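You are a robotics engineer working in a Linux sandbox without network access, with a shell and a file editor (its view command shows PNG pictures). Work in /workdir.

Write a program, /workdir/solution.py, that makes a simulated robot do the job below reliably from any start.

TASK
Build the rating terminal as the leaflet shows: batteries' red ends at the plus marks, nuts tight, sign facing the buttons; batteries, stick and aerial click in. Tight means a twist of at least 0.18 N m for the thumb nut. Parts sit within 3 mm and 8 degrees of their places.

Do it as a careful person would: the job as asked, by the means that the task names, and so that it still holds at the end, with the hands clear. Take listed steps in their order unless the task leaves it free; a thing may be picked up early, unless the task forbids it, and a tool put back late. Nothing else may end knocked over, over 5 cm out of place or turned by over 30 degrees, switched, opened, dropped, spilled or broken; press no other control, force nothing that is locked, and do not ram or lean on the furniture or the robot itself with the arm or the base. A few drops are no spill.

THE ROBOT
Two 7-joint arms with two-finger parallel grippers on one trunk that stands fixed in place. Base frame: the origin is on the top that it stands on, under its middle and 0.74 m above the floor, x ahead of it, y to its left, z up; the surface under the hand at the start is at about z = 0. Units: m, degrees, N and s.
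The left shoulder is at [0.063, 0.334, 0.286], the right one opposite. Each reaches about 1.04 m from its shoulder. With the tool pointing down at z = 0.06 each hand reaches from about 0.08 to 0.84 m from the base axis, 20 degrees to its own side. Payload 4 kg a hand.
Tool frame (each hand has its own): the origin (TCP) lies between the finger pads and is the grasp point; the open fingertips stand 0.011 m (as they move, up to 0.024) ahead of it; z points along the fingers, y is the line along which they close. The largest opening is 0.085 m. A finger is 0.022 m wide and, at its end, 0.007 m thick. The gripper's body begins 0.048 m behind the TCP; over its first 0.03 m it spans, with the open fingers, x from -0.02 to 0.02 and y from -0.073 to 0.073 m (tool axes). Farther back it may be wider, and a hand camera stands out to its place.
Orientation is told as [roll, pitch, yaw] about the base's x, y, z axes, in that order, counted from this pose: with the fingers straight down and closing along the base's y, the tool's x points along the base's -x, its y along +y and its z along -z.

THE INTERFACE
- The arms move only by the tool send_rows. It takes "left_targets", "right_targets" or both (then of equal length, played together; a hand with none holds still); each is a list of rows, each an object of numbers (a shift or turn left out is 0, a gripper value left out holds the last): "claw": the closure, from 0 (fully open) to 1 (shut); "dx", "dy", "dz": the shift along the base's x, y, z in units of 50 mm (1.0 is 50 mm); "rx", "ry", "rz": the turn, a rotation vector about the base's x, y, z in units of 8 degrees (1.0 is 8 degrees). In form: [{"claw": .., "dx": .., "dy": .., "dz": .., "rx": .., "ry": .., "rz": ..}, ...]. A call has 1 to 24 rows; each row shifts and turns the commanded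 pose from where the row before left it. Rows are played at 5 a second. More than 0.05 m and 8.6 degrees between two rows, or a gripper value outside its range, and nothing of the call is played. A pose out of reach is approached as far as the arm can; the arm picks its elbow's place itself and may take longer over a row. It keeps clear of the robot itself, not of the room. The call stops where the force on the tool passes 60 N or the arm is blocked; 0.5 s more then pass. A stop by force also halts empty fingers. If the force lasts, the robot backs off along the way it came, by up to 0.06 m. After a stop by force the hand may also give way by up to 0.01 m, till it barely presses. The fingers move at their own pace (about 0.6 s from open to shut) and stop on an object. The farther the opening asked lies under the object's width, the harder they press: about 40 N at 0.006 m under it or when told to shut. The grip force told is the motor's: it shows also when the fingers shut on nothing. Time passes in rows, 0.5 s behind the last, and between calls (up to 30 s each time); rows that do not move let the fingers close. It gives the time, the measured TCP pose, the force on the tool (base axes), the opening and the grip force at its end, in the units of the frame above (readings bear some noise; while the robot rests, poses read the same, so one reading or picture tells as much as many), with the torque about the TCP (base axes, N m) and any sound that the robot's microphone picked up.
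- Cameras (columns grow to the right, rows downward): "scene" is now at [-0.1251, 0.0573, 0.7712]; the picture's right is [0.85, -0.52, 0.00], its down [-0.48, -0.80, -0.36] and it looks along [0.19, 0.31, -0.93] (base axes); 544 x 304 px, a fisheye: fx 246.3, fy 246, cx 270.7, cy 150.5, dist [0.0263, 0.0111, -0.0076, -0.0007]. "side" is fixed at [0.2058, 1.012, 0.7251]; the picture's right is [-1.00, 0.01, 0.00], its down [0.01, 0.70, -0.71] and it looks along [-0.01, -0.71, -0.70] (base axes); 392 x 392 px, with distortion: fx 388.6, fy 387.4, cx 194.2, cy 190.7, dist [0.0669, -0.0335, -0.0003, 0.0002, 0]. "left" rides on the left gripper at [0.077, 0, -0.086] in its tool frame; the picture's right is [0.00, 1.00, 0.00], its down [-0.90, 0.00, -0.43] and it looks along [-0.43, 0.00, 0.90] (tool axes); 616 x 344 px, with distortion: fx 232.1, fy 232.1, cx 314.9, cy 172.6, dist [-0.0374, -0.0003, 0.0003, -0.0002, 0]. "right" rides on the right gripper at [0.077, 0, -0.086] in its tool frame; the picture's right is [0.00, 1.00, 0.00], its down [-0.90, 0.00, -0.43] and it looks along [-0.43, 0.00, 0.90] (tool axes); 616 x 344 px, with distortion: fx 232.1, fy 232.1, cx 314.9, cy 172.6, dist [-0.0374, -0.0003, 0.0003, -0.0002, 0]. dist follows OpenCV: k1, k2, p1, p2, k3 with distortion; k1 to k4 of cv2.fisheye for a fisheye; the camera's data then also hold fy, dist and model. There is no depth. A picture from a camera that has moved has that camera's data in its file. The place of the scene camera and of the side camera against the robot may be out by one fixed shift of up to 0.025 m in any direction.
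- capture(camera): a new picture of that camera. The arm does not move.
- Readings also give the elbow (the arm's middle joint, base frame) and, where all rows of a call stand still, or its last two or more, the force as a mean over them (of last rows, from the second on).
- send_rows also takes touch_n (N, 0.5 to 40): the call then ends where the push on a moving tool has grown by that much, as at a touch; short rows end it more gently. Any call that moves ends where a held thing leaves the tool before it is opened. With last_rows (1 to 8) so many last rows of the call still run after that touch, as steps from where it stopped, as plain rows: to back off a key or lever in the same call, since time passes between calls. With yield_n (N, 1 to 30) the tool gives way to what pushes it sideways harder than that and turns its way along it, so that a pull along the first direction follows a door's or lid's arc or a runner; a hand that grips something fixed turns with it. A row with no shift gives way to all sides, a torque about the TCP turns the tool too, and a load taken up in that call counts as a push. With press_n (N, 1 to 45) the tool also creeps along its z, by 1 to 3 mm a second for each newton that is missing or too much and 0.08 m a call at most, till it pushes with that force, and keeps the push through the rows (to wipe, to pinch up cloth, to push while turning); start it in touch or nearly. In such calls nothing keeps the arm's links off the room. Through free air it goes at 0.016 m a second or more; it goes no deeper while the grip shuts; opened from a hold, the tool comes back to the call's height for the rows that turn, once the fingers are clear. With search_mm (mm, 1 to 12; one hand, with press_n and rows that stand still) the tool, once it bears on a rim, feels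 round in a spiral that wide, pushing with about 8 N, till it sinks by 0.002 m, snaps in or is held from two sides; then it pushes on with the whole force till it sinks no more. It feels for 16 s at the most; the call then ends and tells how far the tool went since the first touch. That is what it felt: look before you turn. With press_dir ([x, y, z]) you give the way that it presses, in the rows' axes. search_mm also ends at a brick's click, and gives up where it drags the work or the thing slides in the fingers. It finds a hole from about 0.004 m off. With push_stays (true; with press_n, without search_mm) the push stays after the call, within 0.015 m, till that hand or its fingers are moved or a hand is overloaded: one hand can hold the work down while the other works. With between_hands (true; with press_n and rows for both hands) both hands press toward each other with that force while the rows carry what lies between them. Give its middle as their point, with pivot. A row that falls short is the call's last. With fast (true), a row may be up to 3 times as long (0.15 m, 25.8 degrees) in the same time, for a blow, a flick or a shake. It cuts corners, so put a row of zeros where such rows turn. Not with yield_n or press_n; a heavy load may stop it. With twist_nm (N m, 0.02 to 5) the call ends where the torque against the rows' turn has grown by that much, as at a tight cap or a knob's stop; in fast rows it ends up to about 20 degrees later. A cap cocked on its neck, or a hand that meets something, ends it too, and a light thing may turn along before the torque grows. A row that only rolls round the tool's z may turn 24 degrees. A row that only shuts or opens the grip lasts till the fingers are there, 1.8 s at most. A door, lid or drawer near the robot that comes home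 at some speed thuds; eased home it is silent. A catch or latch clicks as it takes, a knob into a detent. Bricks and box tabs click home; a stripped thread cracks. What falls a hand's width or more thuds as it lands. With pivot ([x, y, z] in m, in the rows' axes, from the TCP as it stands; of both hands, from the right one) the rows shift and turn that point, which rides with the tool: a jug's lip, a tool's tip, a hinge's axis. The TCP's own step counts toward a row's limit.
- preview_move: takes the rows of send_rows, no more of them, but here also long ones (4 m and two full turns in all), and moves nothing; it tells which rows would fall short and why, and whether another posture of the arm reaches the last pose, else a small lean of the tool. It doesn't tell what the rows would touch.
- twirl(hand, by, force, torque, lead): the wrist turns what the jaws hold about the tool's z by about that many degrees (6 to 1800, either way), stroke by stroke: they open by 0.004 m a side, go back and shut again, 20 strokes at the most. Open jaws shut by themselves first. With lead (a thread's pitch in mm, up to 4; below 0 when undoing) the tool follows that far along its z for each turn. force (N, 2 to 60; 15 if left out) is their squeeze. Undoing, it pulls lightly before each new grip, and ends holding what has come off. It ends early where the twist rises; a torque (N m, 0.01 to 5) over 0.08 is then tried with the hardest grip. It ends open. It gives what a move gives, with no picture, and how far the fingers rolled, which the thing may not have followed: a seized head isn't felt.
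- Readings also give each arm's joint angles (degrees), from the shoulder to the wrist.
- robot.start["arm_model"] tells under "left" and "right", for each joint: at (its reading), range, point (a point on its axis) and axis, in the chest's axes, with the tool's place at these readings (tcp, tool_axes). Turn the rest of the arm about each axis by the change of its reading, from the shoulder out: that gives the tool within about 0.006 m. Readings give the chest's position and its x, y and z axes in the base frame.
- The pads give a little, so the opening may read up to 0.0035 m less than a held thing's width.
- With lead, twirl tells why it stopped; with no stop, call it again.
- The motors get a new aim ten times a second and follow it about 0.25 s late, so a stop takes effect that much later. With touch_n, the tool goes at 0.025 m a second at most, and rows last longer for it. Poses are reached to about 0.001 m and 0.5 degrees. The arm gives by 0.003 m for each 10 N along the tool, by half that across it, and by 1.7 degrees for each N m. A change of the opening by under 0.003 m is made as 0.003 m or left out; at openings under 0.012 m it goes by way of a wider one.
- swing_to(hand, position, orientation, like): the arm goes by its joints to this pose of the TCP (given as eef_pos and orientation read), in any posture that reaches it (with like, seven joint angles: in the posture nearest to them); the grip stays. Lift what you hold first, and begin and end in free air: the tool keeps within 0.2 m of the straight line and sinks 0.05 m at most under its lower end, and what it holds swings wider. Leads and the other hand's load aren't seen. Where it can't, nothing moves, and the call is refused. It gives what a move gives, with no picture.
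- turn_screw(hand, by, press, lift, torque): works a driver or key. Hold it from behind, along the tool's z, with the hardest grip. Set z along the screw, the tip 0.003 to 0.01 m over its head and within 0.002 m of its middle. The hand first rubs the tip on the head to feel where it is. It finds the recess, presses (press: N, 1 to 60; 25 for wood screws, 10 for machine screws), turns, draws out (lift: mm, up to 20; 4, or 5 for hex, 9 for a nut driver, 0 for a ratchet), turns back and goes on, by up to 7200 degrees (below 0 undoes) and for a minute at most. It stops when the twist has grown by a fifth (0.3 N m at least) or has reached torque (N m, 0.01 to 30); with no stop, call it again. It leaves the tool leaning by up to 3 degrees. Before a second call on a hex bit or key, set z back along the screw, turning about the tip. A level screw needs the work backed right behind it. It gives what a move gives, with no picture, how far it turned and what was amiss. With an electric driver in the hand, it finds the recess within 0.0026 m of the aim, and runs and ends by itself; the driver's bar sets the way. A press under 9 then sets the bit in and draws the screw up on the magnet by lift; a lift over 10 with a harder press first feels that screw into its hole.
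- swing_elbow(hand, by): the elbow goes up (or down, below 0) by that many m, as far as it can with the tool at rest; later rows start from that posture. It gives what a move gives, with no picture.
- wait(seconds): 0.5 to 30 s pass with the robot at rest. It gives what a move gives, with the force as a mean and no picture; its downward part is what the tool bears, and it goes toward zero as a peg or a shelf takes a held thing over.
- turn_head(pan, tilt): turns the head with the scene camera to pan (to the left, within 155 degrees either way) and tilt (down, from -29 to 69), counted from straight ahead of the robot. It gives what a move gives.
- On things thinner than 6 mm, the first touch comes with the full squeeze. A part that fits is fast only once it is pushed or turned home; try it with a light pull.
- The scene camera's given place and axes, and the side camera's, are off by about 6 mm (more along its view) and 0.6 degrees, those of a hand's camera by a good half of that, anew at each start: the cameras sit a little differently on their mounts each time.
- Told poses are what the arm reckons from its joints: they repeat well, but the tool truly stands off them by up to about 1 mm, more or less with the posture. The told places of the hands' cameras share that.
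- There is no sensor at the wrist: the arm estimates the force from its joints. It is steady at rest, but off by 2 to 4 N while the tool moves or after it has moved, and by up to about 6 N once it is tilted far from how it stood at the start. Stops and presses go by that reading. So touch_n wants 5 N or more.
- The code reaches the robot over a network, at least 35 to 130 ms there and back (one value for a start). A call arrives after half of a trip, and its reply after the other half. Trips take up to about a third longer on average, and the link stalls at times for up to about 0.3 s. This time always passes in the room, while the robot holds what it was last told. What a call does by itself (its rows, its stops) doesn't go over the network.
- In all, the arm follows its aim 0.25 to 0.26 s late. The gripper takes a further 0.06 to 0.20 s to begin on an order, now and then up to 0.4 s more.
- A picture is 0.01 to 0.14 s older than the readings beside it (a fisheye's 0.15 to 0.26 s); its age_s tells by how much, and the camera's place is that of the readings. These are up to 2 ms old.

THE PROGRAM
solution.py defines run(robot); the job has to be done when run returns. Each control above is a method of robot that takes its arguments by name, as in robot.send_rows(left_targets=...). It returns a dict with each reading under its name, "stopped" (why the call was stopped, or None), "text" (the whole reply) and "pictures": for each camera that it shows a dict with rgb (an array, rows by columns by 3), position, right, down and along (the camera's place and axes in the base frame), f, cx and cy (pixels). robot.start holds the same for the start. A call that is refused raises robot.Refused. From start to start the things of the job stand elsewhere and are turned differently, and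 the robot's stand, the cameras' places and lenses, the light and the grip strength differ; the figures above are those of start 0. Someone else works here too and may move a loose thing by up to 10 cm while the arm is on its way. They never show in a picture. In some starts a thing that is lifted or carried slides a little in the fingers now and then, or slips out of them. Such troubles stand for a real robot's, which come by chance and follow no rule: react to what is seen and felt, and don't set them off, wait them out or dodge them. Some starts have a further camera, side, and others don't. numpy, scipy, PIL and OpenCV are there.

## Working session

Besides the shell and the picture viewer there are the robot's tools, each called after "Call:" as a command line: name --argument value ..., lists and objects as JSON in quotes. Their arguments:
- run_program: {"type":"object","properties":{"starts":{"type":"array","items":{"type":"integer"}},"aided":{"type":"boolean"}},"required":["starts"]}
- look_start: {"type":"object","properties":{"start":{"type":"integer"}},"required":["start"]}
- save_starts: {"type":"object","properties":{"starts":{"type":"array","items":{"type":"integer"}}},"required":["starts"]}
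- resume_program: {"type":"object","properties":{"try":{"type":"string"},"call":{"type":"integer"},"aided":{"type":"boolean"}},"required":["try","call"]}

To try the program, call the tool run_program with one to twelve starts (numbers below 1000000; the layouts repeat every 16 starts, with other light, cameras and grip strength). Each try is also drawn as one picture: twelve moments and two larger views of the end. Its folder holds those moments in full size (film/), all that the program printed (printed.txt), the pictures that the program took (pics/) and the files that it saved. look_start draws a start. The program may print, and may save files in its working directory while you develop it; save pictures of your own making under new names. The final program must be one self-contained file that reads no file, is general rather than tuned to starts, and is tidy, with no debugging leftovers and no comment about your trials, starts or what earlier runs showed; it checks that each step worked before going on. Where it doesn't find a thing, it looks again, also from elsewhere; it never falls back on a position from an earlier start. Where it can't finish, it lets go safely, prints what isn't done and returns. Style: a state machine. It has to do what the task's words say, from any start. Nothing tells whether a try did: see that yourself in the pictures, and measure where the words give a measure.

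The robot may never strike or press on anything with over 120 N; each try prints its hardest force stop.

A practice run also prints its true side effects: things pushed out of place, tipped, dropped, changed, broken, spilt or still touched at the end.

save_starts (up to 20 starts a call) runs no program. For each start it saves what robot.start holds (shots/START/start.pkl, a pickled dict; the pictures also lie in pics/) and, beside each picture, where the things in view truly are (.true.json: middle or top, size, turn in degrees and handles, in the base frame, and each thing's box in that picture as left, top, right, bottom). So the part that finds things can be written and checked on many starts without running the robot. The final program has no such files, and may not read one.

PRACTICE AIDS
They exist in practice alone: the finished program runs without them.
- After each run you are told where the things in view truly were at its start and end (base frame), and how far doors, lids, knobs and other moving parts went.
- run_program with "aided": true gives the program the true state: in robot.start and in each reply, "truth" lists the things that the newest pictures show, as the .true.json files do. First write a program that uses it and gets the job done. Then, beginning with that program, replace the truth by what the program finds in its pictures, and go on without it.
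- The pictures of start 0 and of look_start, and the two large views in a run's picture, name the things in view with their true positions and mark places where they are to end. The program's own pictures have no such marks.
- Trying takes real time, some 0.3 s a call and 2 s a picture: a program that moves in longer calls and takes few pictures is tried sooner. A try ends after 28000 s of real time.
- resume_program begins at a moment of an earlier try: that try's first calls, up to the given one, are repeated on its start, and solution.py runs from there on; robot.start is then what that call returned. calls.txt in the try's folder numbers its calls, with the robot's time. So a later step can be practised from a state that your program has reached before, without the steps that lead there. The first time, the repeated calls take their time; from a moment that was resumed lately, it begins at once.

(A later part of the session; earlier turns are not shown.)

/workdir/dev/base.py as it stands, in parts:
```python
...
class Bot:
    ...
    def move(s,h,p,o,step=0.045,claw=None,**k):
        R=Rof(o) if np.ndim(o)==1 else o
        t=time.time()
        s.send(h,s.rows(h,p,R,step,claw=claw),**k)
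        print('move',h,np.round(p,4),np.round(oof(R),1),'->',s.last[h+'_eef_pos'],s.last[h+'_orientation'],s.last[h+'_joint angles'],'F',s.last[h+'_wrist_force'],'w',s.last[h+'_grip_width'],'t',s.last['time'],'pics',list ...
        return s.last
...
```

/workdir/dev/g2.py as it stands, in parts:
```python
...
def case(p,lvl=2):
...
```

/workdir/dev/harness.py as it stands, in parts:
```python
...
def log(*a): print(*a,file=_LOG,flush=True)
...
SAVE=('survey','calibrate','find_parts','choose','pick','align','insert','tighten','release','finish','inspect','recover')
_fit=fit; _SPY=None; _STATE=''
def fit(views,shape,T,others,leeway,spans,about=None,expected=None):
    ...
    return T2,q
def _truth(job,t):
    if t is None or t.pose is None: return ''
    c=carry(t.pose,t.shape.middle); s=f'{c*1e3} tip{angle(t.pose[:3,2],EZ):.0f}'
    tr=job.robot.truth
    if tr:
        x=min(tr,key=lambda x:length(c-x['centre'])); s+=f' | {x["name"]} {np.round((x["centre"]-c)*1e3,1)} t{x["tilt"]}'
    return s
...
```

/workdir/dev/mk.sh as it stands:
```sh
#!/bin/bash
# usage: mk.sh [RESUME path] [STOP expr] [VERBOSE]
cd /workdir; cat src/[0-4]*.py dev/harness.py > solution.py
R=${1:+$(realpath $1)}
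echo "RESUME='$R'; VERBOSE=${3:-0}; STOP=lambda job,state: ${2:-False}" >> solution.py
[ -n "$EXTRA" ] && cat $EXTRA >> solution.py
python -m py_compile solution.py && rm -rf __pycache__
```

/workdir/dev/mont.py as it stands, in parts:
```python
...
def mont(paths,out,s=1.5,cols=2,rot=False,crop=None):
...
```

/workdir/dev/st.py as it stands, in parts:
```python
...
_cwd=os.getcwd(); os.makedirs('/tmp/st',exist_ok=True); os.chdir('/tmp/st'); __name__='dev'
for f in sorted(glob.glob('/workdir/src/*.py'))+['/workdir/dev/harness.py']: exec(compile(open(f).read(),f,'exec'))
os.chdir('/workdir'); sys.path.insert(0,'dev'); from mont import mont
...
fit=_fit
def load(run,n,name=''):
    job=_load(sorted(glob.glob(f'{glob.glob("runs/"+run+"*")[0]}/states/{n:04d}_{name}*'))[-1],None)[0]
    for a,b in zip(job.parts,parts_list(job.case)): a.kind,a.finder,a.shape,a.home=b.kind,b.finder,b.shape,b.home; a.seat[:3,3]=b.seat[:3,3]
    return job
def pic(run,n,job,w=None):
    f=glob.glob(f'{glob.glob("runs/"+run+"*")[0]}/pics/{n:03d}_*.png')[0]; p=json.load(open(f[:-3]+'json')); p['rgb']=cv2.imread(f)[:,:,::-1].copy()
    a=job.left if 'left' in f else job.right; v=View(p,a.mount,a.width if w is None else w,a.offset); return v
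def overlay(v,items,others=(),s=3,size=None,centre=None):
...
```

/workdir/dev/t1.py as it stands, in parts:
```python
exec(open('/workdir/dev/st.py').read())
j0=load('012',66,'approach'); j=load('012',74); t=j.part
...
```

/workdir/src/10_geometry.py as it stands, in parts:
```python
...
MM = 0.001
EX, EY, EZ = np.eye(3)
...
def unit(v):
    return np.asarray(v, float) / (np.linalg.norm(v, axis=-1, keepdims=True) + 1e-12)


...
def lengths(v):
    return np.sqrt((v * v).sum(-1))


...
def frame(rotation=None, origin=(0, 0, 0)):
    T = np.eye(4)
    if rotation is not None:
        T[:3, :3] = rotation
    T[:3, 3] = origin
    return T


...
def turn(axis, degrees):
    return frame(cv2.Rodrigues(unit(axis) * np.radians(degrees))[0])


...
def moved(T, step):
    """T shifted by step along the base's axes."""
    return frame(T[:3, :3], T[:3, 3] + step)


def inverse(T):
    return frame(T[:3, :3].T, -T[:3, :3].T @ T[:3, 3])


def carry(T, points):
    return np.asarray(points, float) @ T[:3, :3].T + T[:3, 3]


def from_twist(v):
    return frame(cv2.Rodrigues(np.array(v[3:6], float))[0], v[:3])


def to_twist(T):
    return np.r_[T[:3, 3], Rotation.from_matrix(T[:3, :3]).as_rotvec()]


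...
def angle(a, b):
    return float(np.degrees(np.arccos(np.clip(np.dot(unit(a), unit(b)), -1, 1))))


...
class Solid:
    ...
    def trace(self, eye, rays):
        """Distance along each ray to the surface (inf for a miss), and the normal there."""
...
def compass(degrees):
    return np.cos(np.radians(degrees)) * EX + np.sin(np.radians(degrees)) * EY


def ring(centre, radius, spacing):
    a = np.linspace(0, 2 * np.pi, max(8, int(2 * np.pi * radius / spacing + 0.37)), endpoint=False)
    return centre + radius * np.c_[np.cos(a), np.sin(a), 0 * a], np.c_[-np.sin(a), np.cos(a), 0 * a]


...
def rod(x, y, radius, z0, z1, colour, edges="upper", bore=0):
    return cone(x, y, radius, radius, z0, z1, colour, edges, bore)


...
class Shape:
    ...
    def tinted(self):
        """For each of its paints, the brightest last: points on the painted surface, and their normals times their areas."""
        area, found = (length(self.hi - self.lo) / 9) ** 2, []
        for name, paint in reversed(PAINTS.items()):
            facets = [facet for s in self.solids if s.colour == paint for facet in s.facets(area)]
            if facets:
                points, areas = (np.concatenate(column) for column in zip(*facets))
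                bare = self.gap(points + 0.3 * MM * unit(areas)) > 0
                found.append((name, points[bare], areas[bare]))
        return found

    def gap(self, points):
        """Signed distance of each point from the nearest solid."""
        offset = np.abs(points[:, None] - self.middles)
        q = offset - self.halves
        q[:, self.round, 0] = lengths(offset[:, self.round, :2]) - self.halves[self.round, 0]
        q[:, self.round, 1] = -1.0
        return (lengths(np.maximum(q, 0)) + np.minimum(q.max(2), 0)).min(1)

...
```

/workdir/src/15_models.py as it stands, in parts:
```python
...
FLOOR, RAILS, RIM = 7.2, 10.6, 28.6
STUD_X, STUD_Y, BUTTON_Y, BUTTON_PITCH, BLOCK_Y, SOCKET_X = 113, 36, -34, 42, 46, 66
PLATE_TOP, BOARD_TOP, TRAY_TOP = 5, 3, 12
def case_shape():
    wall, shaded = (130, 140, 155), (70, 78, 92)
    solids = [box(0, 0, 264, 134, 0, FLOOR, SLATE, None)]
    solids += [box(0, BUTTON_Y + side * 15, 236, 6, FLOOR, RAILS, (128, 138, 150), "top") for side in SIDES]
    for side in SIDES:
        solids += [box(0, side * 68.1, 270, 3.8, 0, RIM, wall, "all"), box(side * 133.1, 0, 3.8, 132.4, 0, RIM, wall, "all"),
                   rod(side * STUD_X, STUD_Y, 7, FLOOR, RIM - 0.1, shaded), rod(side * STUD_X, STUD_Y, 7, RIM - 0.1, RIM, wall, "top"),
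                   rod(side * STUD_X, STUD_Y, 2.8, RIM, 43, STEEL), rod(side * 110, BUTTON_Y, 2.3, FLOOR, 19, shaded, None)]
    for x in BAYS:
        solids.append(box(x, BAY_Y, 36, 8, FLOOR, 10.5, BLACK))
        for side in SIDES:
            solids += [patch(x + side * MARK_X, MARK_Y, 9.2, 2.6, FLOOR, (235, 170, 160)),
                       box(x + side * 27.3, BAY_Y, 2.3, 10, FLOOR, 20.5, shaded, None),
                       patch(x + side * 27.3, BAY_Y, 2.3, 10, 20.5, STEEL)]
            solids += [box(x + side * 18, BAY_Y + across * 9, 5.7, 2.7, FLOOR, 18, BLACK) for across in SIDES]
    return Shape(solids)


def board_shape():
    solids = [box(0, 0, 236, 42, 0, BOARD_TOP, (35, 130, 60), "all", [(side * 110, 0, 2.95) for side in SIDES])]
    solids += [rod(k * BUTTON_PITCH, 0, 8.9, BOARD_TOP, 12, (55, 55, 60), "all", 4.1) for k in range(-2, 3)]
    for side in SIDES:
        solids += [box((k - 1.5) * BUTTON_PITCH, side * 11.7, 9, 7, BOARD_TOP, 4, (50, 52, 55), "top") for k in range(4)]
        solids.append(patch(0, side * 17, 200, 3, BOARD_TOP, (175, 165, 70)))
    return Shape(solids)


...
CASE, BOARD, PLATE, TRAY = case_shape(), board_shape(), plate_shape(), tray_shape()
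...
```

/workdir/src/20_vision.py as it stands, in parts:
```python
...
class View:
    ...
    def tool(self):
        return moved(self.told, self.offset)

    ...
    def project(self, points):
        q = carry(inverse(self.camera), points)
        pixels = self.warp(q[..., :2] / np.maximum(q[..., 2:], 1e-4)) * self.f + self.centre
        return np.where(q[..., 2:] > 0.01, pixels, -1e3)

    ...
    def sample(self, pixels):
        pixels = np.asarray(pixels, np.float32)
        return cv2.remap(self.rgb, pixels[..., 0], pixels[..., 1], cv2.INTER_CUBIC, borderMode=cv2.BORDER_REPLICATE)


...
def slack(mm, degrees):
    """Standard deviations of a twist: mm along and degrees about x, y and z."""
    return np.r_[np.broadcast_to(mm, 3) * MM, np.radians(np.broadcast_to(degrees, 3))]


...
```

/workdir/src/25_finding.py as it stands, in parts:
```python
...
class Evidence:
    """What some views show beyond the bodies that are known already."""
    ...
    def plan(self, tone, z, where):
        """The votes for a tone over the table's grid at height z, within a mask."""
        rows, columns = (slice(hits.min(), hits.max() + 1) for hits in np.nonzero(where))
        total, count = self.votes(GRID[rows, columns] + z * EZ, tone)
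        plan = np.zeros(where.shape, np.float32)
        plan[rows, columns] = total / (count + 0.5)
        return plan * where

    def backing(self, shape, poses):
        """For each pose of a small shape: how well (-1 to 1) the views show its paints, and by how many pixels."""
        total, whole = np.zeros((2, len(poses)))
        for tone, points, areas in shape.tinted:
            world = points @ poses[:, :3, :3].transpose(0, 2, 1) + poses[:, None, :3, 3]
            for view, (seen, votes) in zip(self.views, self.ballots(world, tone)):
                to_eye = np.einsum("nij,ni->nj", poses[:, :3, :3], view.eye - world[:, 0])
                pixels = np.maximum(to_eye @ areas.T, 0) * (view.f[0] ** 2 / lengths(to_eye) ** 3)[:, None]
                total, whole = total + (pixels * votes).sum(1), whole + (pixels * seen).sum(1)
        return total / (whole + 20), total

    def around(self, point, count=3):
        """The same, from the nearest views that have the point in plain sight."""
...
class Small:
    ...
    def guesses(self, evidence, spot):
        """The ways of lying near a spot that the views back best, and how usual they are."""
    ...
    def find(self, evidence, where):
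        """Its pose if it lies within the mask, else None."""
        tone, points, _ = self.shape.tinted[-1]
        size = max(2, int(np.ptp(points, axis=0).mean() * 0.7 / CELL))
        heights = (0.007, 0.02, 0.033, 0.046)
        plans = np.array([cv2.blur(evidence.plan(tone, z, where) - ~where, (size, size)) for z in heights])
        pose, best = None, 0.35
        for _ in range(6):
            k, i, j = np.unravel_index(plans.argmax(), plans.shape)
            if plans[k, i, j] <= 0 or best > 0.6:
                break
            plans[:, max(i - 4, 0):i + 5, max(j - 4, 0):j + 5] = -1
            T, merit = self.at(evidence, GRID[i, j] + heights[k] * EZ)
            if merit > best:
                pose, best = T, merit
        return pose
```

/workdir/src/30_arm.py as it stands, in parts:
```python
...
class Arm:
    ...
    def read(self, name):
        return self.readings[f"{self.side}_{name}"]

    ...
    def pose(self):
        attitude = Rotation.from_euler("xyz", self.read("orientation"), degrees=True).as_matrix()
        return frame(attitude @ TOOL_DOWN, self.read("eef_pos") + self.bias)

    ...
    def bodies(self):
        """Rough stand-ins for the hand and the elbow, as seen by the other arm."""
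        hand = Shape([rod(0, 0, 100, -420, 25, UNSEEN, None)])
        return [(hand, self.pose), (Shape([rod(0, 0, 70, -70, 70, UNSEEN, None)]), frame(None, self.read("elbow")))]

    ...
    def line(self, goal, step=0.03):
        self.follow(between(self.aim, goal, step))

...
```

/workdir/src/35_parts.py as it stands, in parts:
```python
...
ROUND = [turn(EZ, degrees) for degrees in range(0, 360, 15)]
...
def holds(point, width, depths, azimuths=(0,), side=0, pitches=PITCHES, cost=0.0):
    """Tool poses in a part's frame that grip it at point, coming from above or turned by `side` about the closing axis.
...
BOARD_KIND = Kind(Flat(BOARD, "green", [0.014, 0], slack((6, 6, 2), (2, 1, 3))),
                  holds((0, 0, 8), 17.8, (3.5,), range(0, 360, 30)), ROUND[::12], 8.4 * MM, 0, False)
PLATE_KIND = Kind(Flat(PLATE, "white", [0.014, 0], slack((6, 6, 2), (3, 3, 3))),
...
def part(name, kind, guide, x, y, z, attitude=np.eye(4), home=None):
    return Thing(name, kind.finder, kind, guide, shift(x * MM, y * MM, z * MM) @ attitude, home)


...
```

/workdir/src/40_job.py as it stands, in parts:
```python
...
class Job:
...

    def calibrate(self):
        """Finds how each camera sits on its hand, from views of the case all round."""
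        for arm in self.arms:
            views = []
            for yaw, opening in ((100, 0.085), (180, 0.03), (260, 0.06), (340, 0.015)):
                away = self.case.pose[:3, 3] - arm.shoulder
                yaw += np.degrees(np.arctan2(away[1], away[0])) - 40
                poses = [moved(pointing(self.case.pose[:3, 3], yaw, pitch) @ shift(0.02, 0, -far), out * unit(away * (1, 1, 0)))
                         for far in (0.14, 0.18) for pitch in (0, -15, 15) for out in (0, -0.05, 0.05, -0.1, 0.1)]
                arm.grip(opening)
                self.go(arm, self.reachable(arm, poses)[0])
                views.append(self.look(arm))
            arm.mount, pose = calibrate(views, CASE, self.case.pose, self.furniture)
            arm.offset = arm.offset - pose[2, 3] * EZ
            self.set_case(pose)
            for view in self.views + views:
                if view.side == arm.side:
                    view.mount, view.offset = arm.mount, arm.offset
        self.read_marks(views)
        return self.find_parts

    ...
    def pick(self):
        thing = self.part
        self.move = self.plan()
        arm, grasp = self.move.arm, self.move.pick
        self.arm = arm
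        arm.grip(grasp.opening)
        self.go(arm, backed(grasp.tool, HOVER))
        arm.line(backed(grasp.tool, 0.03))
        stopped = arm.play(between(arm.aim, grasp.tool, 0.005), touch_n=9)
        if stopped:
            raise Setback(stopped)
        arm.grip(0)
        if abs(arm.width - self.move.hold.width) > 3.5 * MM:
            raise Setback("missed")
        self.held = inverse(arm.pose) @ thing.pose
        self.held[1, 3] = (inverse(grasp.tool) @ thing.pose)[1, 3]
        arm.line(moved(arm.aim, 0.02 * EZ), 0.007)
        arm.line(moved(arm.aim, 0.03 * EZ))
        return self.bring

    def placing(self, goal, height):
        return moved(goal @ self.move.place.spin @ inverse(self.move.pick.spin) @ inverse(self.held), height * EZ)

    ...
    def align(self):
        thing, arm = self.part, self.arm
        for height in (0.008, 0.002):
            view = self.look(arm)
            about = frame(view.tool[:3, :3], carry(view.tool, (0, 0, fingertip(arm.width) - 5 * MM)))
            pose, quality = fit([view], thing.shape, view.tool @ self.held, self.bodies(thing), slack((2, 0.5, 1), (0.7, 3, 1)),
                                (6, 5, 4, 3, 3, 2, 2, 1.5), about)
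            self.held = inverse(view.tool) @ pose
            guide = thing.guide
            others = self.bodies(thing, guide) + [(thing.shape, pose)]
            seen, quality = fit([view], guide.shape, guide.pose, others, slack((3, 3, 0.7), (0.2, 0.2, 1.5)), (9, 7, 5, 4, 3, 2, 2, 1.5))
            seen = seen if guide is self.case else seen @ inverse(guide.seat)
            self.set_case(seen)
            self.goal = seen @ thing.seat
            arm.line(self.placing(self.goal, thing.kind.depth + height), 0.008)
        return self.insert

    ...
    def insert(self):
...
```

```bash
cd /workdir; python - <<'E'
s=open('dev/st.py').read()
s=s.replace('''    f=glob.glob(f'{glob.glob("runs/"+run+"*")[0]}/pics/{n:03d}_*.png')[0];''','''    f=picfile(run,n);''')
s=s.replace('def pic(','''def picfile(run,n):
    d=glob.glob("runs/"+run+"*")[0]; caps=[int(l.split()[0]) for l in open(d+'/calls.txt') if 'capture' in l]
    fs=sorted((f for f in glob.glob(d+'/pics/*.png') if not os.path.basename(f).startswith('000_')),key=lambda f:int(os.path.basename(f).split('_')[0]))
    return fs[caps.index(n)-len(caps)]
def pic(''')
open('dev/st.py','w').write(s)
E
cat > /tmp/a.py <<'E'
exec(open('/workdir/dev/st.py').read())
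j=load('015',182); t=j.part
v=pic('015',181,j); a=overlay(v,[(t.shape,v.tool@j.held),(CASE,j.case.pose)],s=2)
j=load('015',187); v=pic('015',187,j,.03); b=overlay(v,[(BOARD,j.parts[3].pose),(CASE,j.case.pose)],s=2)
cv2.imwrite('/tmp/a.png',np.vstack([a,b]))
j=load('015',196); print(j.part.pose, j.plan())
E
python /tmp/a.py; cat dev/mont.py
```

```text
[[ 1.    0.04 -0.03  0.11]
 [ 0.04 -1.    0.   -0.08]
 [-0.03 -0.01 -1.    0.03]
 [ 0.    0.    0.    1.  ]] None
import sys,cv2,numpy as np
def mont(paths,out,s=1.5,cols=2,rot=False,crop=None):
    ims=[]
    for p in paths:
        im=cv2.imread(p) if isinstance(p,str) else p
        if crop: im=im[crop[1]:crop[3],crop[0]:crop[2]]
        if rot: im=im[::-1,::-1]
        im=cv2.resize(np.ascontiguousarray(im),None,fx=s,fy=s,interpolation=cv2.INTER_CUBIC)
        if isinstance(p,str): cv2.putText(im,p.split('/')[-1],(4,14),0,0.5,(255,0,255),1)
        ims.append(im)
    H=max(i.shape[0] for i in ims); W=max(i.shape[1] for i in ims)
    ims=[cv2.copyMakeBorder(i,0,H-i.shape[0],0,W-i.shape[1],0) for i in ims]
    while len(ims)%cols: ims.append(np.zeros_like(ims[0]))
    cv2.imwrite(out,np.vstack([np.hstack(ims[i:i+cols]) for i in range(0,len(ims),cols)]))
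if __name__=='__main__':
    mont(sys.argv[4:],sys.argv[1],float(sys.argv[2]),int(sys.argv[3]))
```

View /tmp/a.png

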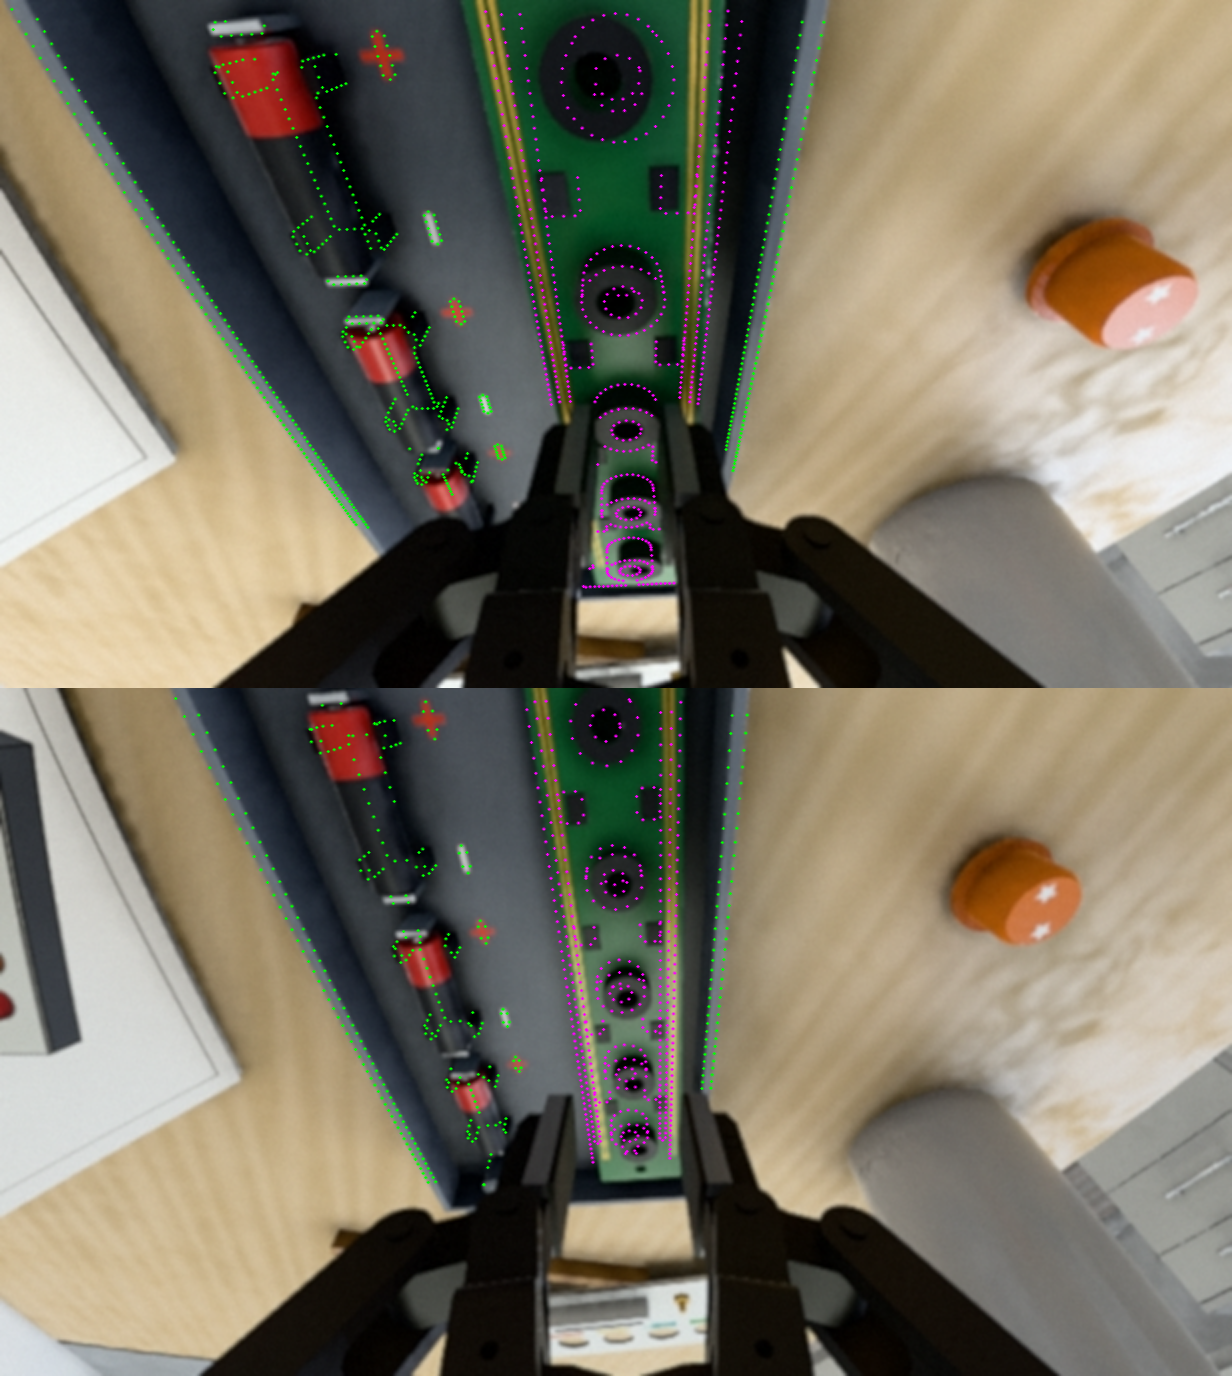

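```bash
cd /workdir; cat > /tmp/a.py <<'E'
exec(open('/workdir/dev/st.py').read())
j=load('015',196); t=j.part; j0=load('015',187); prior=j0.parts[4].pose
ev=Evidence(j.views,j.bodies(t)); spot=carry(prior,t.shape.tinted[-1][1].mean(0)); ev=ev.around(spot)
ims=[]
for T,u in t.finder.guesses(ev,spot)+[(prior,.9)]:
    T2,q=fit(ev.views,t.shape,T,ev.known,slack((4,4,1),(2,2,8)),(4,3,3,2,2,1.5)); print(u,angle(T[:3,2],EZ),carry(T2,t.shape.middle)*1e3,q,ev.backing(t.shape,T2[None]))
for T in (t.pose,T2):
    for v in ev.views: ims.append(overlay(v,[(t.shape,T)],s=4,size=90))
mont(ims,'/tmp/a.png',1,4)
j=load('015',187); v=pic('015',187,j,.03); b=j.parts[3]
for dz in (0,3,6):
    T,q=fit([v],BOARD,moved(b.pose,dz*MM*EZ),j.bodies(b),slack(3,2),(6,5,4,3,3,2,2,1.5)); d=to_twist(inverse(b.pose)@T); print(q,d[:3]*1e3,np.degrees(d[3:]))
E
python /tmp/a.py; ls runs/015_start0 runs/015_start0/film | tr '\n' ' '
```

```text
0.88 179.99988540334746 [114.47 -75.53  15.34] 0.6455405401002664 (array([0.77]), array([2703.55]))
0.88 96.99999999988891 [113.74 -75.03  15.48] 0.49851038708688794 (array([0.7]), array([2126.36]))
0.88 96.99999999988891 [113.77 -73.12  17.04] 0.5710463559026526 (array([0.61]), array([2051.66]))
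0.88 96.99999999988891 [115.01 -76.26  15.75] 0.5347301844984532 (array([0.66]), array([1996.46]))
0.9 1.3736962637916788 [113.45 -76.64  15.21] 0.848174252540153 (array([0.59]), array([1427.99]))
0.5842427373238719 [ 0.8  -1.99  2.93] [ 1.15 -0.91  0.93]
0.766431068089517 [ 0.24 -2.2   5.47] [0.93 2.61 1.15]
0.7711510286505713 [ 0.22 -2.23  5.44] [0.8  2.65 1.18]
runs/015_start0: calls.txt film film.png log.txt pics printed.txt solution.py states  runs/015_start0/film: 00_0s.png 01_19s.png 02_39s.png 03_52s.png 04_73s.png 05_92s.png 06_110s.png 07_134s.png 08_159s.png 09_179s.png 10_211s.png 11_242s.png 
```

View /tmp/a.png

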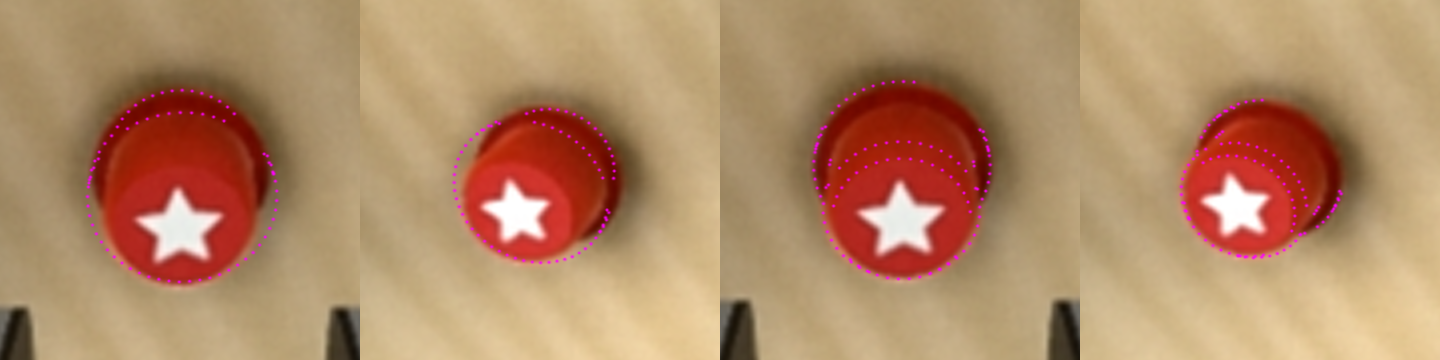

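```bash
cd /workdir; cat > /tmp/a.py <<'E'
exec(open('/workdir/dev/st.py').read())
j=load('015',182); t=j.part; v=pic('015',181,j); T0=v.tool@j.held
about=frame(v.tool[:3,:3],carry(v.tool,(0,0,.02)))
best=None
for a in (-3,-1.5,0,1.5,3):
  for p in (-2,0,2):
    T=about@turn(EZ,a)@turn(EY,p)@inverse(about)@T0
    T,q=fit([v],BOARD,T,j.bodies(t),slack((2,.5,1),(.7,3,2)),(6,5,4,3,3,2,2,1.5),about,T0); d=to_twist(inverse(about)@T@inverse(T0)@about); print(a,p,round(q,2),d[:3]*1e3,np.degrees(d[3:]))
    if best is None or q>best[0]: best=(q,T)
T=best[1]
# rectified view of board
xs,ys=np.meshgrid(np.arange(-120,120,.2),np.arange(-30,30,.2))
out=[]
for vv,TT in ((v,T),)+tuple((w,fit([w],BOARD,load('015',168).part.pose,[],slack(3,2),(6,5,4,3,3,2,2,1.5))[0]) for w in load('015',168).views):
    im=vv.sample(vv.project(carry(TT,np.stack([xs,ys,0*xs+3],-1)*MM))); out.append(np.clip(im*1.5,0,255).astype(np.uint8)[:,:,::-1].copy())
    for y in (-21,-17,17,21): cv2.line(out[-1],(590,int((y+30)*5)),(610,int((y+30)*5)),(255,0,255))
cv2.imwrite('/tmp/a.png',np.vstack(out))
E
python /tmp/a.py
```

```text
-3 -2 0.83 [ 0.43  0.59 -0.73] [-2.91  0.43 -1.94]
-3 0 0.83 [ 0.43  0.59 -0.73] [-2.91  0.43 -1.94]
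-3 2 0.83 [ 0.35  0.59 -0.54] [-2.64  0.32 -2.03]
-1.5 -2 0.83 [ 0.44  0.6  -0.75] [-2.93  0.44 -1.93]
-1.5 0 0.83 [ 0.44  0.6  -0.75] [-2.93  0.44 -1.93]
-1.5 2 0.83 [ 0.44  0.6  -0.75] [-2.93  0.44 -1.93]
0 -2 0.36 [ 0.1   0.11 -0.16] [ 0.45 -0.49 -0.33]
0 0 0.42 [ 0.6   0.31 -0.95] [ 0.11  0.5  -0.74]
0 2 0.42 [ 0.75  0.37 -1.16] [ 0.11  0.91 -0.8 ]
1.5 -2 0.3 [-0.58  0.14  0.76] [ 1.08 -1.31  0.63]
1.5 0 0.32 [-0.46  0.04  0.73] [ 0.86 -0.39  0.79]
1.5 2 0.3 [ 0.29  0.13 -0.38] [1.82 0.78 0.69]
3 -2 0.21 [-0.26 -0.06  0.15] [ 1.28 -1.25  2.72]
3 0 0.24 [-0.02  0.1   0.06] [1.12 0.07 2.21]
3 2 0.24 [-0.14 -0.13  0.3 ] [1.09 1.62 2.49]
```

View /tmp/a.png

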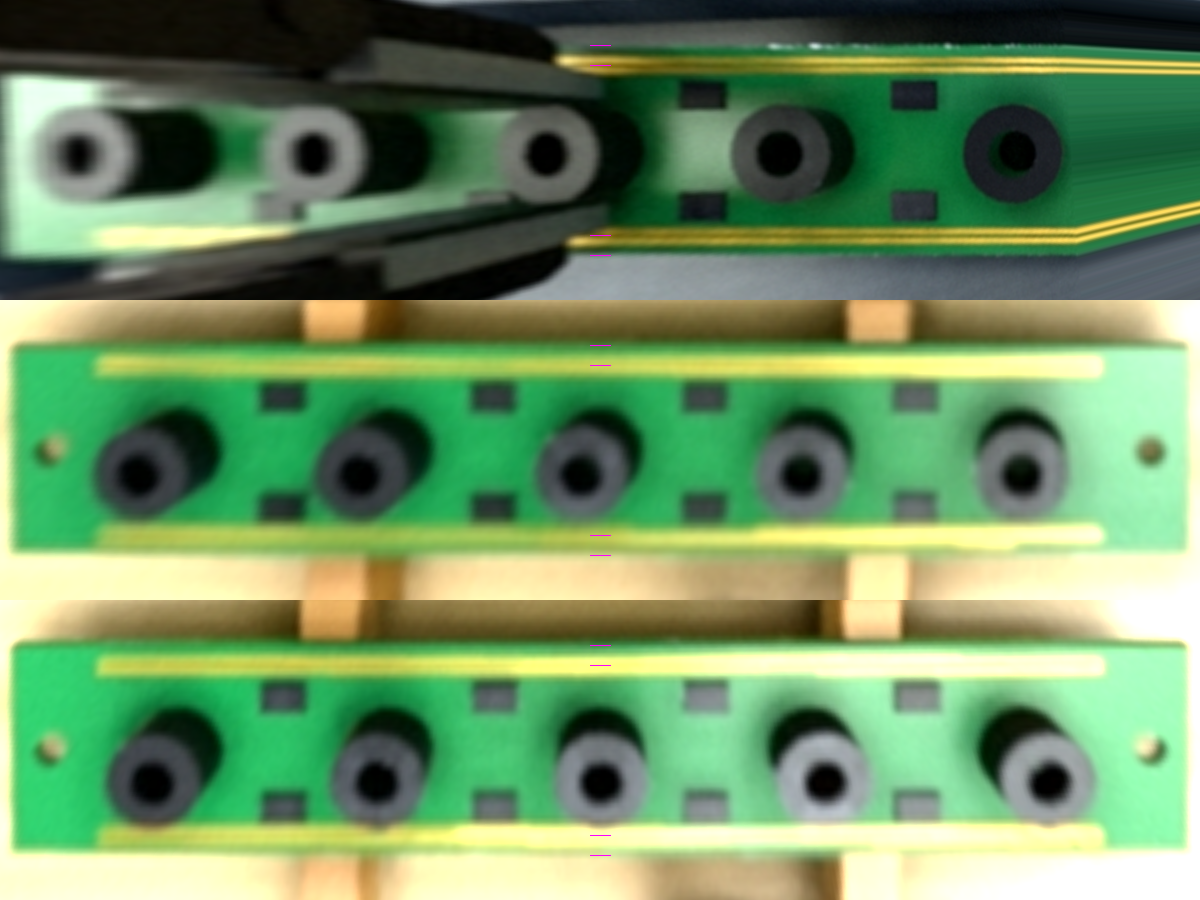

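```bash
cd /workdir; python - <<'E'
def sub(p,a,b,n=1):
    s=open(p).read(); assert s.count(a)>=1,(p,a); open(p,'w').write(s.replace(a,b))
sub('src/10_geometry.py','''        """For each of its paints, the brightest last: points on the painted surface, and their normals times their areas."""''',
'''        """For each of its paints, the brightest last: points on the painted surface, their normals times their areas,
        and which of them show from each of the BEARINGS."""''')
sub('src/10_geometry.py','''                bare = self.gap(points + 0.3 * MM * unit(areas)) > 0
                found.append((name, points[bare], areas[bare]))
        return found
''','''                bare = self.gap(points + 0.3 * MM * unit(areas)) > 0
                points, areas = points[bare], areas[bare]
                shows = [self.shows(points + 0.3 * MM * unit(areas), 0.2 * bearing) for bearing in BEARINGS]
                found.append((name, points, areas, np.array(shows)))
        return found

    def shows(self, points, eye):
        return np.all([s.trace(eye, unit(points - eye) + 1e-12)[0] > lengths(points - eye) for s in self.solids], 0)
''')
sub('src/10_geometry.py','''def ring(centre''','''BEARINGS = np.array([np.sqrt(1 - z * z) * compass(137.5 * k) + z * EZ for k, z in enumerate(np.linspace(-1, 1, 150))])


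def ring(centre''')
sub('src/25_finding.py','''for tone, points, areas in shape.tinted:''','for tone, points, areas, shows in shape.tinted:')
sub('src/25_finding.py','''                pixels = np.maximum(to_eye @ areas.T, 0) * (view''','''                facing = np.maximum(to_eye @ areas.T, 0) * shows[(to_eye @ BEARINGS.T).argmax(1)]
                pixels = facing * (view''')
sub('src/25_finding.py','tone, points, _ = self.shape.tinted[-1]','tone, points = self.shape.tinted[-1][:2]')
sub('src/20_vision.py','''def calibrate(''','''def refit(views, shape, T, others, leeway, about=None):
    """Like fit, but where that matches badly it also starts from around the expected pose."""
    about = frame(None, carry(T, shape.middle)) if about is None else about
    spans = (6, 5, 4, 3, 3, 2, 2, 1.5)
    best = fit(views, shape, T, others, leeway, spans, about)
    wide = np.diag(leeway)[leeway * np.r_[1, 1, 1, [shape.reach] * 3] > 0.9 * MM]
    for size, twist in itertools.product((0.8, -0.8, 1.7, -1.7), wide):
        if best[1] < 0.72:
            start = about @ from_twist(size * twist) @ inverse(about) @ T
            best = max(best, fit(views, shape, start, others, leeway, spans, about, T), key=lambda result: result[1])
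    return best


def calibrate(''')
sub('src/15_models.py','rod(side * 110, BUTTON_Y, 2.3, FLOOR, 19, shaded, None)','rod(side * 110, BUTTON_Y, 2.3, FLOOR, 21, shaded, None)')
sub('src/15_models.py','side * 11.7, 9, 7, BOARD_TOP','side * 11.1, 9, 6, BOARD_TOP')
sub('src/35_parts.py','''holds((0, 0, 8), 17.8, (3.5,), range(0, 360, 30)), ROUND[::12], 8.4 * MM''','''[hold for azimuth in range(0, 180, 30) for hold in holds((0, 0, 8), 17.8, (3.5,), [azimuth], cost=abs(azimuth - 90) / 45)],
                  ROUND[::12], 10.4 * MM''')
sub('src/40_job.py','''        self.held = inverse(arm.pose) @ thing.pose
        self.held[1, 3] = (inverse(grasp.tool) @ thing.pose)[1, 3]
''','''        self.held = inverse(self.move.hold.tool)
''')
sub('src/40_job.py','@ inverse(self.move.pick.spin) ','')
sub('src/40_job.py','''            pose, quality = fit([view], thing.shape, view.tool @ self.held, self.bodies(thing), slack((2, 0.5, 1), (0.7, 3, 1)),
                                (6, 5, 4, 3, 3, 2, 2, 1.5), about)''','''            pose, quality = refit([view], thing.shape, view.tool @ self.held, self.bodies(thing), slack((2, 0.5, 1.5), (1, 3, 2)), about)''')
sub('src/40_job.py','''fit([view], guide.shape, guide.pose, others, slack((3, 3, 0.7), (0.2, 0.2, 1.5)), (9, 7, 5, 4, 3, 2, 2, 1.5))''','''refit([view], guide.shape, guide.pose, others, slack((3, 3, 0.7), (0.2, 0.2, 1.5)))''')
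s=open('dev/harness.py').read()
a=s.index('_fit=fit;'); b=s.index('def _truth')
s=s[:a]+'''_fit=fit; _refit=refit; _SPY=None; _STATE=''
def refit(views,shape,T,others,leeway,about=None):
    T2,q=_refit(views,shape,T,others,leeway,about)
    A=about if about is not None else frame(None,carry(T,shape.middle)); d=to_twist(inverse(A)@T2@inverse(T)@A)
    if _SPY: log(f'     fit#{_SPY.last} {"held" if about is not None else "guide"} q={q:.2f} d',np.round(d[:3]*1e3,1),np.round(np.degrees(d[3:]),1))
    return T2,q
'''+s[b:]
open('dev/harness.py','w').write(s)
E
cat > /tmp/a.py <<'E'
exec(open('/workdir/dev/st.py').read())
j=load('015',196); t=j.part; j0=load('015',187); prior=j0.parts[4].pose
ev=Evidence(j.views,j.bodies(t)); spot=carry(prior,t.shape.tinted[-1][1].mean(0)); ev=ev.around(spot)
for T,u in t.finder.guesses(ev,spot)+[(prior,.9)]:
    T2,q=fit(ev.views,t.shape,T,ev.known,slack((4,4,1),(2,2,8)),(4,3,3,2,2,1.5)); print(u,angle(T[:3,2],EZ),carry(T2,t.shape.middle)*1e3,q,ev.backing(t.shape,T2[None]))
E
python /tmp/a.py; dev/mk.sh runs/015_start0/states/0159_choose.pkl "state.__name__=='tighten'"
```

```text
0.88 179.99988540334746 [114.47 -75.53  15.34] 0.6455405401002664 (array([0.76]), array([2443.21]))
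0.88 96.99999999988891 [113.74 -75.03  15.48] 0.49851038708688794 (array([0.69]), array([1840.18]))
0.88 96.99999999988891 [113.77 -73.12  17.04] 0.5710463559026526 (array([0.58]), array([1709.2]))
0.88 96.99999999988891 [112.14 -73.66  16.45] 0.5056306685821337 (array([0.63]), array([1622.05]))
0.9 1.3736962637916788 [113.45 -76.64  15.21] 0.848174252540153 (array([0.6]), array([1263.05]))
```

Call:
resume_program --try "015_start0" --call 159 --aided true

```text
start 0: the program crashed; ended at 236 s after 36 calls; force stops 0; side effects: none; picture: runs/016_start0/film.png
truly, at the start (base frame, m): terminal case middle [0.303, 0.271, 0.022], turned -71.0 degrees; switch board middle [0.373, 0.579, 0.02], turned -92.0 degrees; face plate middle [0.183, 0.601, 0.024], turned -153.0 degrees; one-star button middle [0.114, -0.076, 0.015], turned -27.0 degrees; two-star button middle [0.145, 0.188, 0.015], turned 175.0 degrees; three-star button middle [0.215, -0.125, 0.02], turned -90.0 degrees; four-star button middle [0.087, 0.032, 0.015], turned 72.0 degrees; five-star button middle [0.215, -0.025, 0.02], turned -90.0 degrees; counter sign middle [0.38, -0.025, 0.05], turned -90.0 degrees; battery middle [0.138, 0.246, 0.007], turned -24.0 degrees; battery middle [0.397, 0.06, 0.019], turned 98.0 degrees; battery middle [0.194, -0.188, 0.007], turned -90.0 degrees; thumb nut middle [0.281, 0.02, 0.019], turned -9.0 degrees; thumb nut middle [0.296, -0.053, 0.019], turned -127.0 degrees; memory stick middle [0.37, 0.065, 0.025], turned -90.0 degrees; aerial middle [0.37, -0.115, 0.052], turned -90.0 degrees
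truly, at the end (base frame, m): terminal case middle [0.303, 0.272, 0.022], turned -71.0 degrees; switch board middle [0.271, 0.261, 0.018], turned -71.0 degrees; face plate middle [0.183, 0.601, 0.024], turned -153.0 degrees; one-star button middle [0.114, -0.076, 0.015], turned -27.0 degrees; two-star button middle [0.145, 0.188, 0.015], turned 175.0 degrees; three-star button middle [0.215, -0.125, 0.02], turned -90.0 degrees; four-star button middle [0.087, 0.032, 0.015], turned 72.0 degrees; five-star button middle [0.215, -0.025, 0.02], turned -90.0 degrees; counter sign middle [0.38, -0.025, 0.05], turned -90.0 degrees; battery middle [0.315, 0.347, 0.019], turned -71.0 degrees; battery middle [0.359, 0.22, 0.02], turned -71.0 degrees; battery middle [0.337, 0.284, 0.019], turned -72.0 degrees; thumb nut middle [0.281, 0.02, 0.019], turned -9.0 degrees; thumb nut middle [0.296, -0.053, 0.019], turned -127.0 degrees; memory stick middle [0.37, 0.065, 0.025], turned -90.0 degrees; parts holder middle [0.295, -0.025, 0.015], turned -90.0 degrees
Traceback (most recent call last):
  File "solution.py", line 1620, in run
    state=job.step(state) if hasattr(job,'step') else state()
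                                                      ~~~~~^^
  File "solution.py", line 1450, in pick
    arm, grasp = self.move.arm, self.move.pick
                 ^^^^^^^^^^^^^
AttributeError: 'NoneType' object has no attribute 'arm'
```

```bash
cd /workdir; cut -c1-220 runs/016_start0/log.txt | grep -v "choose\|\] pick"; python - <<'E'
def sub(p,a,b,n=1):
    s=open(p).read(); assert s.count(a)>=1,(p,a); open(p,'w').write(s.replace(a,b))
sub('src/10_geometry.py','''                bare = self.gap(points + 0.3 * MM * unit(areas)) > 0
                points, areas = points[bare], areas[bare]
                shows = [self.shows(points + 0.3 * MM * unit(areas), 0.2 * bearing) for bearing in BEARINGS]
                found.append((name, points, areas, np.array(shows)))
''','''                shows = np.array([self.shows(points + 0.3 * MM * unit(areas), 0.2 * bearing) for bearing in BEARINGS])
                bare = shows.any(0)
                found.append((name, points[bare], areas[bare], shows[:, bare]))
''')
E
python /tmp/a.py; python - <<'E'
import json,glob
for f in glob.glob('/workdir/shots/0/pics/*.true.json')[:4]:
    d=json.load(open(f)); d=d if isinstance(d,list) else d.get('things',d)
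    for t in d: print({k:v for k,v in t.items() if k in('name','size','middle','top','centre')})
    break
E
```

```text
[159 t=192.6] approach switch board [373.12 577.86  17.7 ] tip0 | switch board [-0.1  1.1  2.3] t0
   #174 209.7 l 1 {} z 43.7 F [0.9, -1.0, 1.1] w 0.018 39.6
[176 t=211.8] bring switch board 
     move left cost 1.0 tilt 15,15 open 30,30 [ 0.3  27.63 13.49]
[178 t=215.3] align switch board 
     fit#179 held q=0.80 d [-0.4  0.1 -0.4] [-0.1  0.5 -0.1]
     fit#179 guide q=0.81 d [1.7 0.4 0.3] [ 0.  -0.1  0.3]
     fit#181 held q=0.64 d [ 0.1  0.  -0.2] [ 0.  -0.4 -0. ]
     fit#181 guide q=0.76 d [-0.1 -0.   0.5] [ 0.1 -0.2  0. ]
[182 t=220.7] insert switch board 
     short 12.9
   #183 223.7 l 11 {'touch_n': 6} z 41.9 F [-0.5, -1.2, -0.4] w 0.018 39.5 stopped in row 11 (left hand): TOUCH
[183 t=223.7] release switch board 
     short -0.0
[186 t=225.9] approach red button [114.12 -77.    16.09] tip1 | one-star button [-0.1  1.  -1.1] t0
0.88 179.99988540334746 [114.48 -75.52  15.36] 0.6458047826158267 (array([0.76]), array([2443.07]))
0.88 14.00000000044558 [112.98 -76.82  14.18] 0.6795087297944133 (array([0.74]), array([1798.15]))
0.88 14.00000000044558 [114.03 -76.53  16.18] 0.785444325822641 (array([0.76]), array([1762.2]))
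0.88 14.00000000044558 [113.66 -76.43  15.63] 0.8232273847064301 (array([0.71]), array([1660.8]))
0.9 1.3736962637916788 [113.45 -76.64  15.21] 0.848174252540153 (array([0.61]), array([1444.92]))
{'name': 'terminal case', 'centre': [0.303, 0.271, 0.022], 'size': [0.27, 0.14, 0.044]}
{'name': 'switch board', 'centre': [0.373, 0.579, 0.02], 'size': [0.236, 0.042, 0.012]}
{'name': 'face plate', 'centre': [0.183, 0.601, 0.024], 'size': [0.27, 0.14, 0.02]}
{'name': 'one-star button', 'centre': [0.114, -0.076, 0.015], 'size': [0.035, 0.035, 0.03]}
{'name': 'two-star button', 'centre': [0.145, 0.188, 0.015], 'size': [0.035, 0.035, 0.03]}
{'name': 'three-star button', 'centre': [0.215, -0.125, 0.02], 'size': [0.035, 0.035, 0.03]}
{'name': 'four-star button', 'centre': [0.087, 0.032, 0.015], 'size': [0.035, 0.035, 0.03]}
{'name': 'five-star button', 'centre': [0.215, -0.025, 0.02], 'size': [0.035, 0.035, 0.03]}
{'name': 'counter sign', 'centre': [0.38, -0.025, 0.05], 'size': [0.07, 0.004, 0.075]}
{'name': 'battery', 'centre': [0.138, 0.246, 0.007], 'size': [0.049, 0.014, 0.014]}
{'name': 'battery', 'centre': [0.397, 0.06, 0.019], 'size': [0.049, 0.014, 0.014]}
{'name': 'battery', 'centre': [0.194, -0.188, 0.007], 'size': [0.049, 0.014, 0.014]}
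{'name': 'thumb nut', 'centre': [0.281, 0.02, 0.019], 'size': [0.026, 0.026, 0.014]}
{'name': 'thumb nut', 'centre': [0.296, -0.053, 0.019], 'size': [0.026, 0.026, 0.014]}
{'name': 'memory stick', 'centre': [0.37, 0.065, 0.025], 'size': [0.018, 0.009, 0.042]}
{'name': 'aerial', 'centre': [0.37, -0.115, 0.052], 'size': [0.013, 0.013, 0.08]}
```

```bash
cd /workdir; cat > dev/ed.py <<'E'
import glob
def sub(p,a,b):
    p=glob.glob('/workdir/src/'+p+'*')[0] if '/' not in p else p
    s=open(p).read(); assert s.count(a)>=1,(p,a); open(p,'w').write(s.replace(a,b))
E
python - <<'E'
import sys; sys.path.insert(0,'dev'); from ed import sub
sub('25','''                to_eye = np.einsum("nij,ni->nj", poses[:, :3, :3], view.eye - world[:, 0])
                facing = np.maximum(to_eye @ areas.T, 0) * shows[(to_eye @ BEARINGS.T).argmax(1)]
                pixels = facing * (view.f[0] ** 2 / lengths(to_eye) ** 3)[:, None]
''','''                eyes = np.einsum("nij,ni->nj", poses[:, :3, :3], view.eye - poses[:, :3, 3])
                facing = np.maximum(eyes @ areas.T - (points * areas).sum(1), 0) * shows[(eyes @ BEARINGS.T).argmax(1)]
                pixels = facing * view.f[0] ** 2 / lengths(view.eye - world) ** 3
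''')
sub('15','FLOOR, RAILS, RIM = 7.2, 10.6, 28.6','FLOOR, RAILS, RIM = 7.2, 11.6, 28.6')
sub('35','ROUND[::12], 10.4 * MM','ROUND[::12], 9.6 * MM')
E
python /tmp/a.py; dev/mk.sh runs/016_start0/states/0186_choose.pkl "state.__name__=='tighten'"
```

```text
0.88 14.00000000044558 [112.98 -76.82  14.18] 0.6795087297944133 (array([0.77]), array([2132.56]))
0.88 14.00000000044558 [114.03 -76.53  16.18] 0.785444325822641 (array([0.77]), array([2095.06]))
0.88 14.00000000044558 [113.97 -76.24  16.26] 0.803490993050653 (array([0.74]), array([2009.95]))
1.0 0.00011459665254114654 [113.29 -76.84  14.72] 0.8507490162223532 (array([0.7]), array([1876.33]))
0.9 1.3736962637916788 [113.45 -76.64  15.21] 0.848174252540153 (array([0.62]), array([1724.22]))
```

Call:
resume_program --try "016_start0" --call 186 --aided true

```text
start 0: the program crashed; ended at 279 s after 38 calls; force stops 0; side effects: none; picture: runs/017_start0/film.png
truly, at the start (base frame, m): terminal case middle [0.303, 0.271, 0.022], turned -71.0 degrees; switch board middle [0.373, 0.579, 0.02], turned -92.0 degrees; face plate middle [0.183, 0.601, 0.024], turned -153.0 degrees; one-star button middle [0.114, -0.076, 0.015], turned -27.0 degrees; two-star button middle [0.145, 0.188, 0.015], turned 175.0 degrees; three-star button middle [0.215, -0.125, 0.02], turned -90.0 degrees; four-star button middle [0.087, 0.032, 0.015], turned 72.0 degrees; five-star button middle [0.215, -0.025, 0.02], turned -90.0 degrees; counter sign middle [0.38, -0.025, 0.05], turned -90.0 degrees; battery middle [0.138, 0.246, 0.007], turned -24.0 degrees; battery middle [0.397, 0.06, 0.019], turned 98.0 degrees; battery middle [0.194, -0.188, 0.007], turned -90.0 degrees; thumb nut middle [0.281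, 0.02, 0.019], turned -9.0 degrees; thumb nut middle [0.296, -0.053, 0.019], turned -127.0 degrees; memory stick middle [0.37, 0.065, 0.025], turned -90.0 degrees; aerial middle [0.37, -0.115, 0.052], turned -90.0 degrees
truly, at the end (base frame, m): terminal case middle [0.303, 0.272, 0.022], turned -71.0 degrees; switch board middle [0.271, 0.26, 0.018], turned -71.0 degrees; face plate middle [0.183, 0.601, 0.024], turned -153.0 degrees; one-star button middle [0.279, 0.347, 0.024], turned -166.0 degrees; two-star button middle [0.106, 0.14, 0.016], turned 174.0 degrees; three-star button middle [0.215, -0.125, 0.02], turned -90.0 degrees; four-star button middle [0.087, 0.032, 0.015], turned 72.0 degrees; five-star button middle [0.215, -0.025, 0.02], turned -90.0 degrees; counter sign middle [0.38, -0.025, 0.05], turned -90.0 degrees; battery middle [0.315, 0.347, 0.019], turned -71.0 degrees; battery middle [0.359, 0.22, 0.02], turned -71.0 degrees; battery middle [0.337, 0.284, 0.019], turned -72.0 degrees; thumb nut middle [0.281, 0.02, 0.019], turned -9.0 degrees; thumb nut middle [0.296, -0.053, 0.019], turned -127.0 degrees; memory stick middle [0.37, 0.065, 0.025], turned -90.0 degrees; aerial middle [0.37, -0.115, 0.052], turned -90.0 degrees
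Traceback (most recent call last):
  File "solution.py", line 1619, in run
    state=job.step(state) if hasattr(job,'step') else state()
                                                      ~~~~~^^
  File "solution.py", line 1448, in pick
    self.move = self.plan()
                ~~~~~~~~~^^
  File "solution.py", line 1429, in plan
    source = Grasps(thing.kind, thing.pose, self.arms, bodies, 1, whim)
  File "solution.py", line 1228, in __init__
    self.tools = pose @ np.array(kind.spins)[None] @ np.array([hold.tool for hold in kind.holds])[:, None]
                 ~~~~~^~~~~~~~~~~~~~~~~~~~~~~~~~~~
ValueError: matmul: Input operand 0 does not have enough dimensions (has 0, gufunc core with signature (n?,k),(k,m?)->(n?,m?) requires 1)
```

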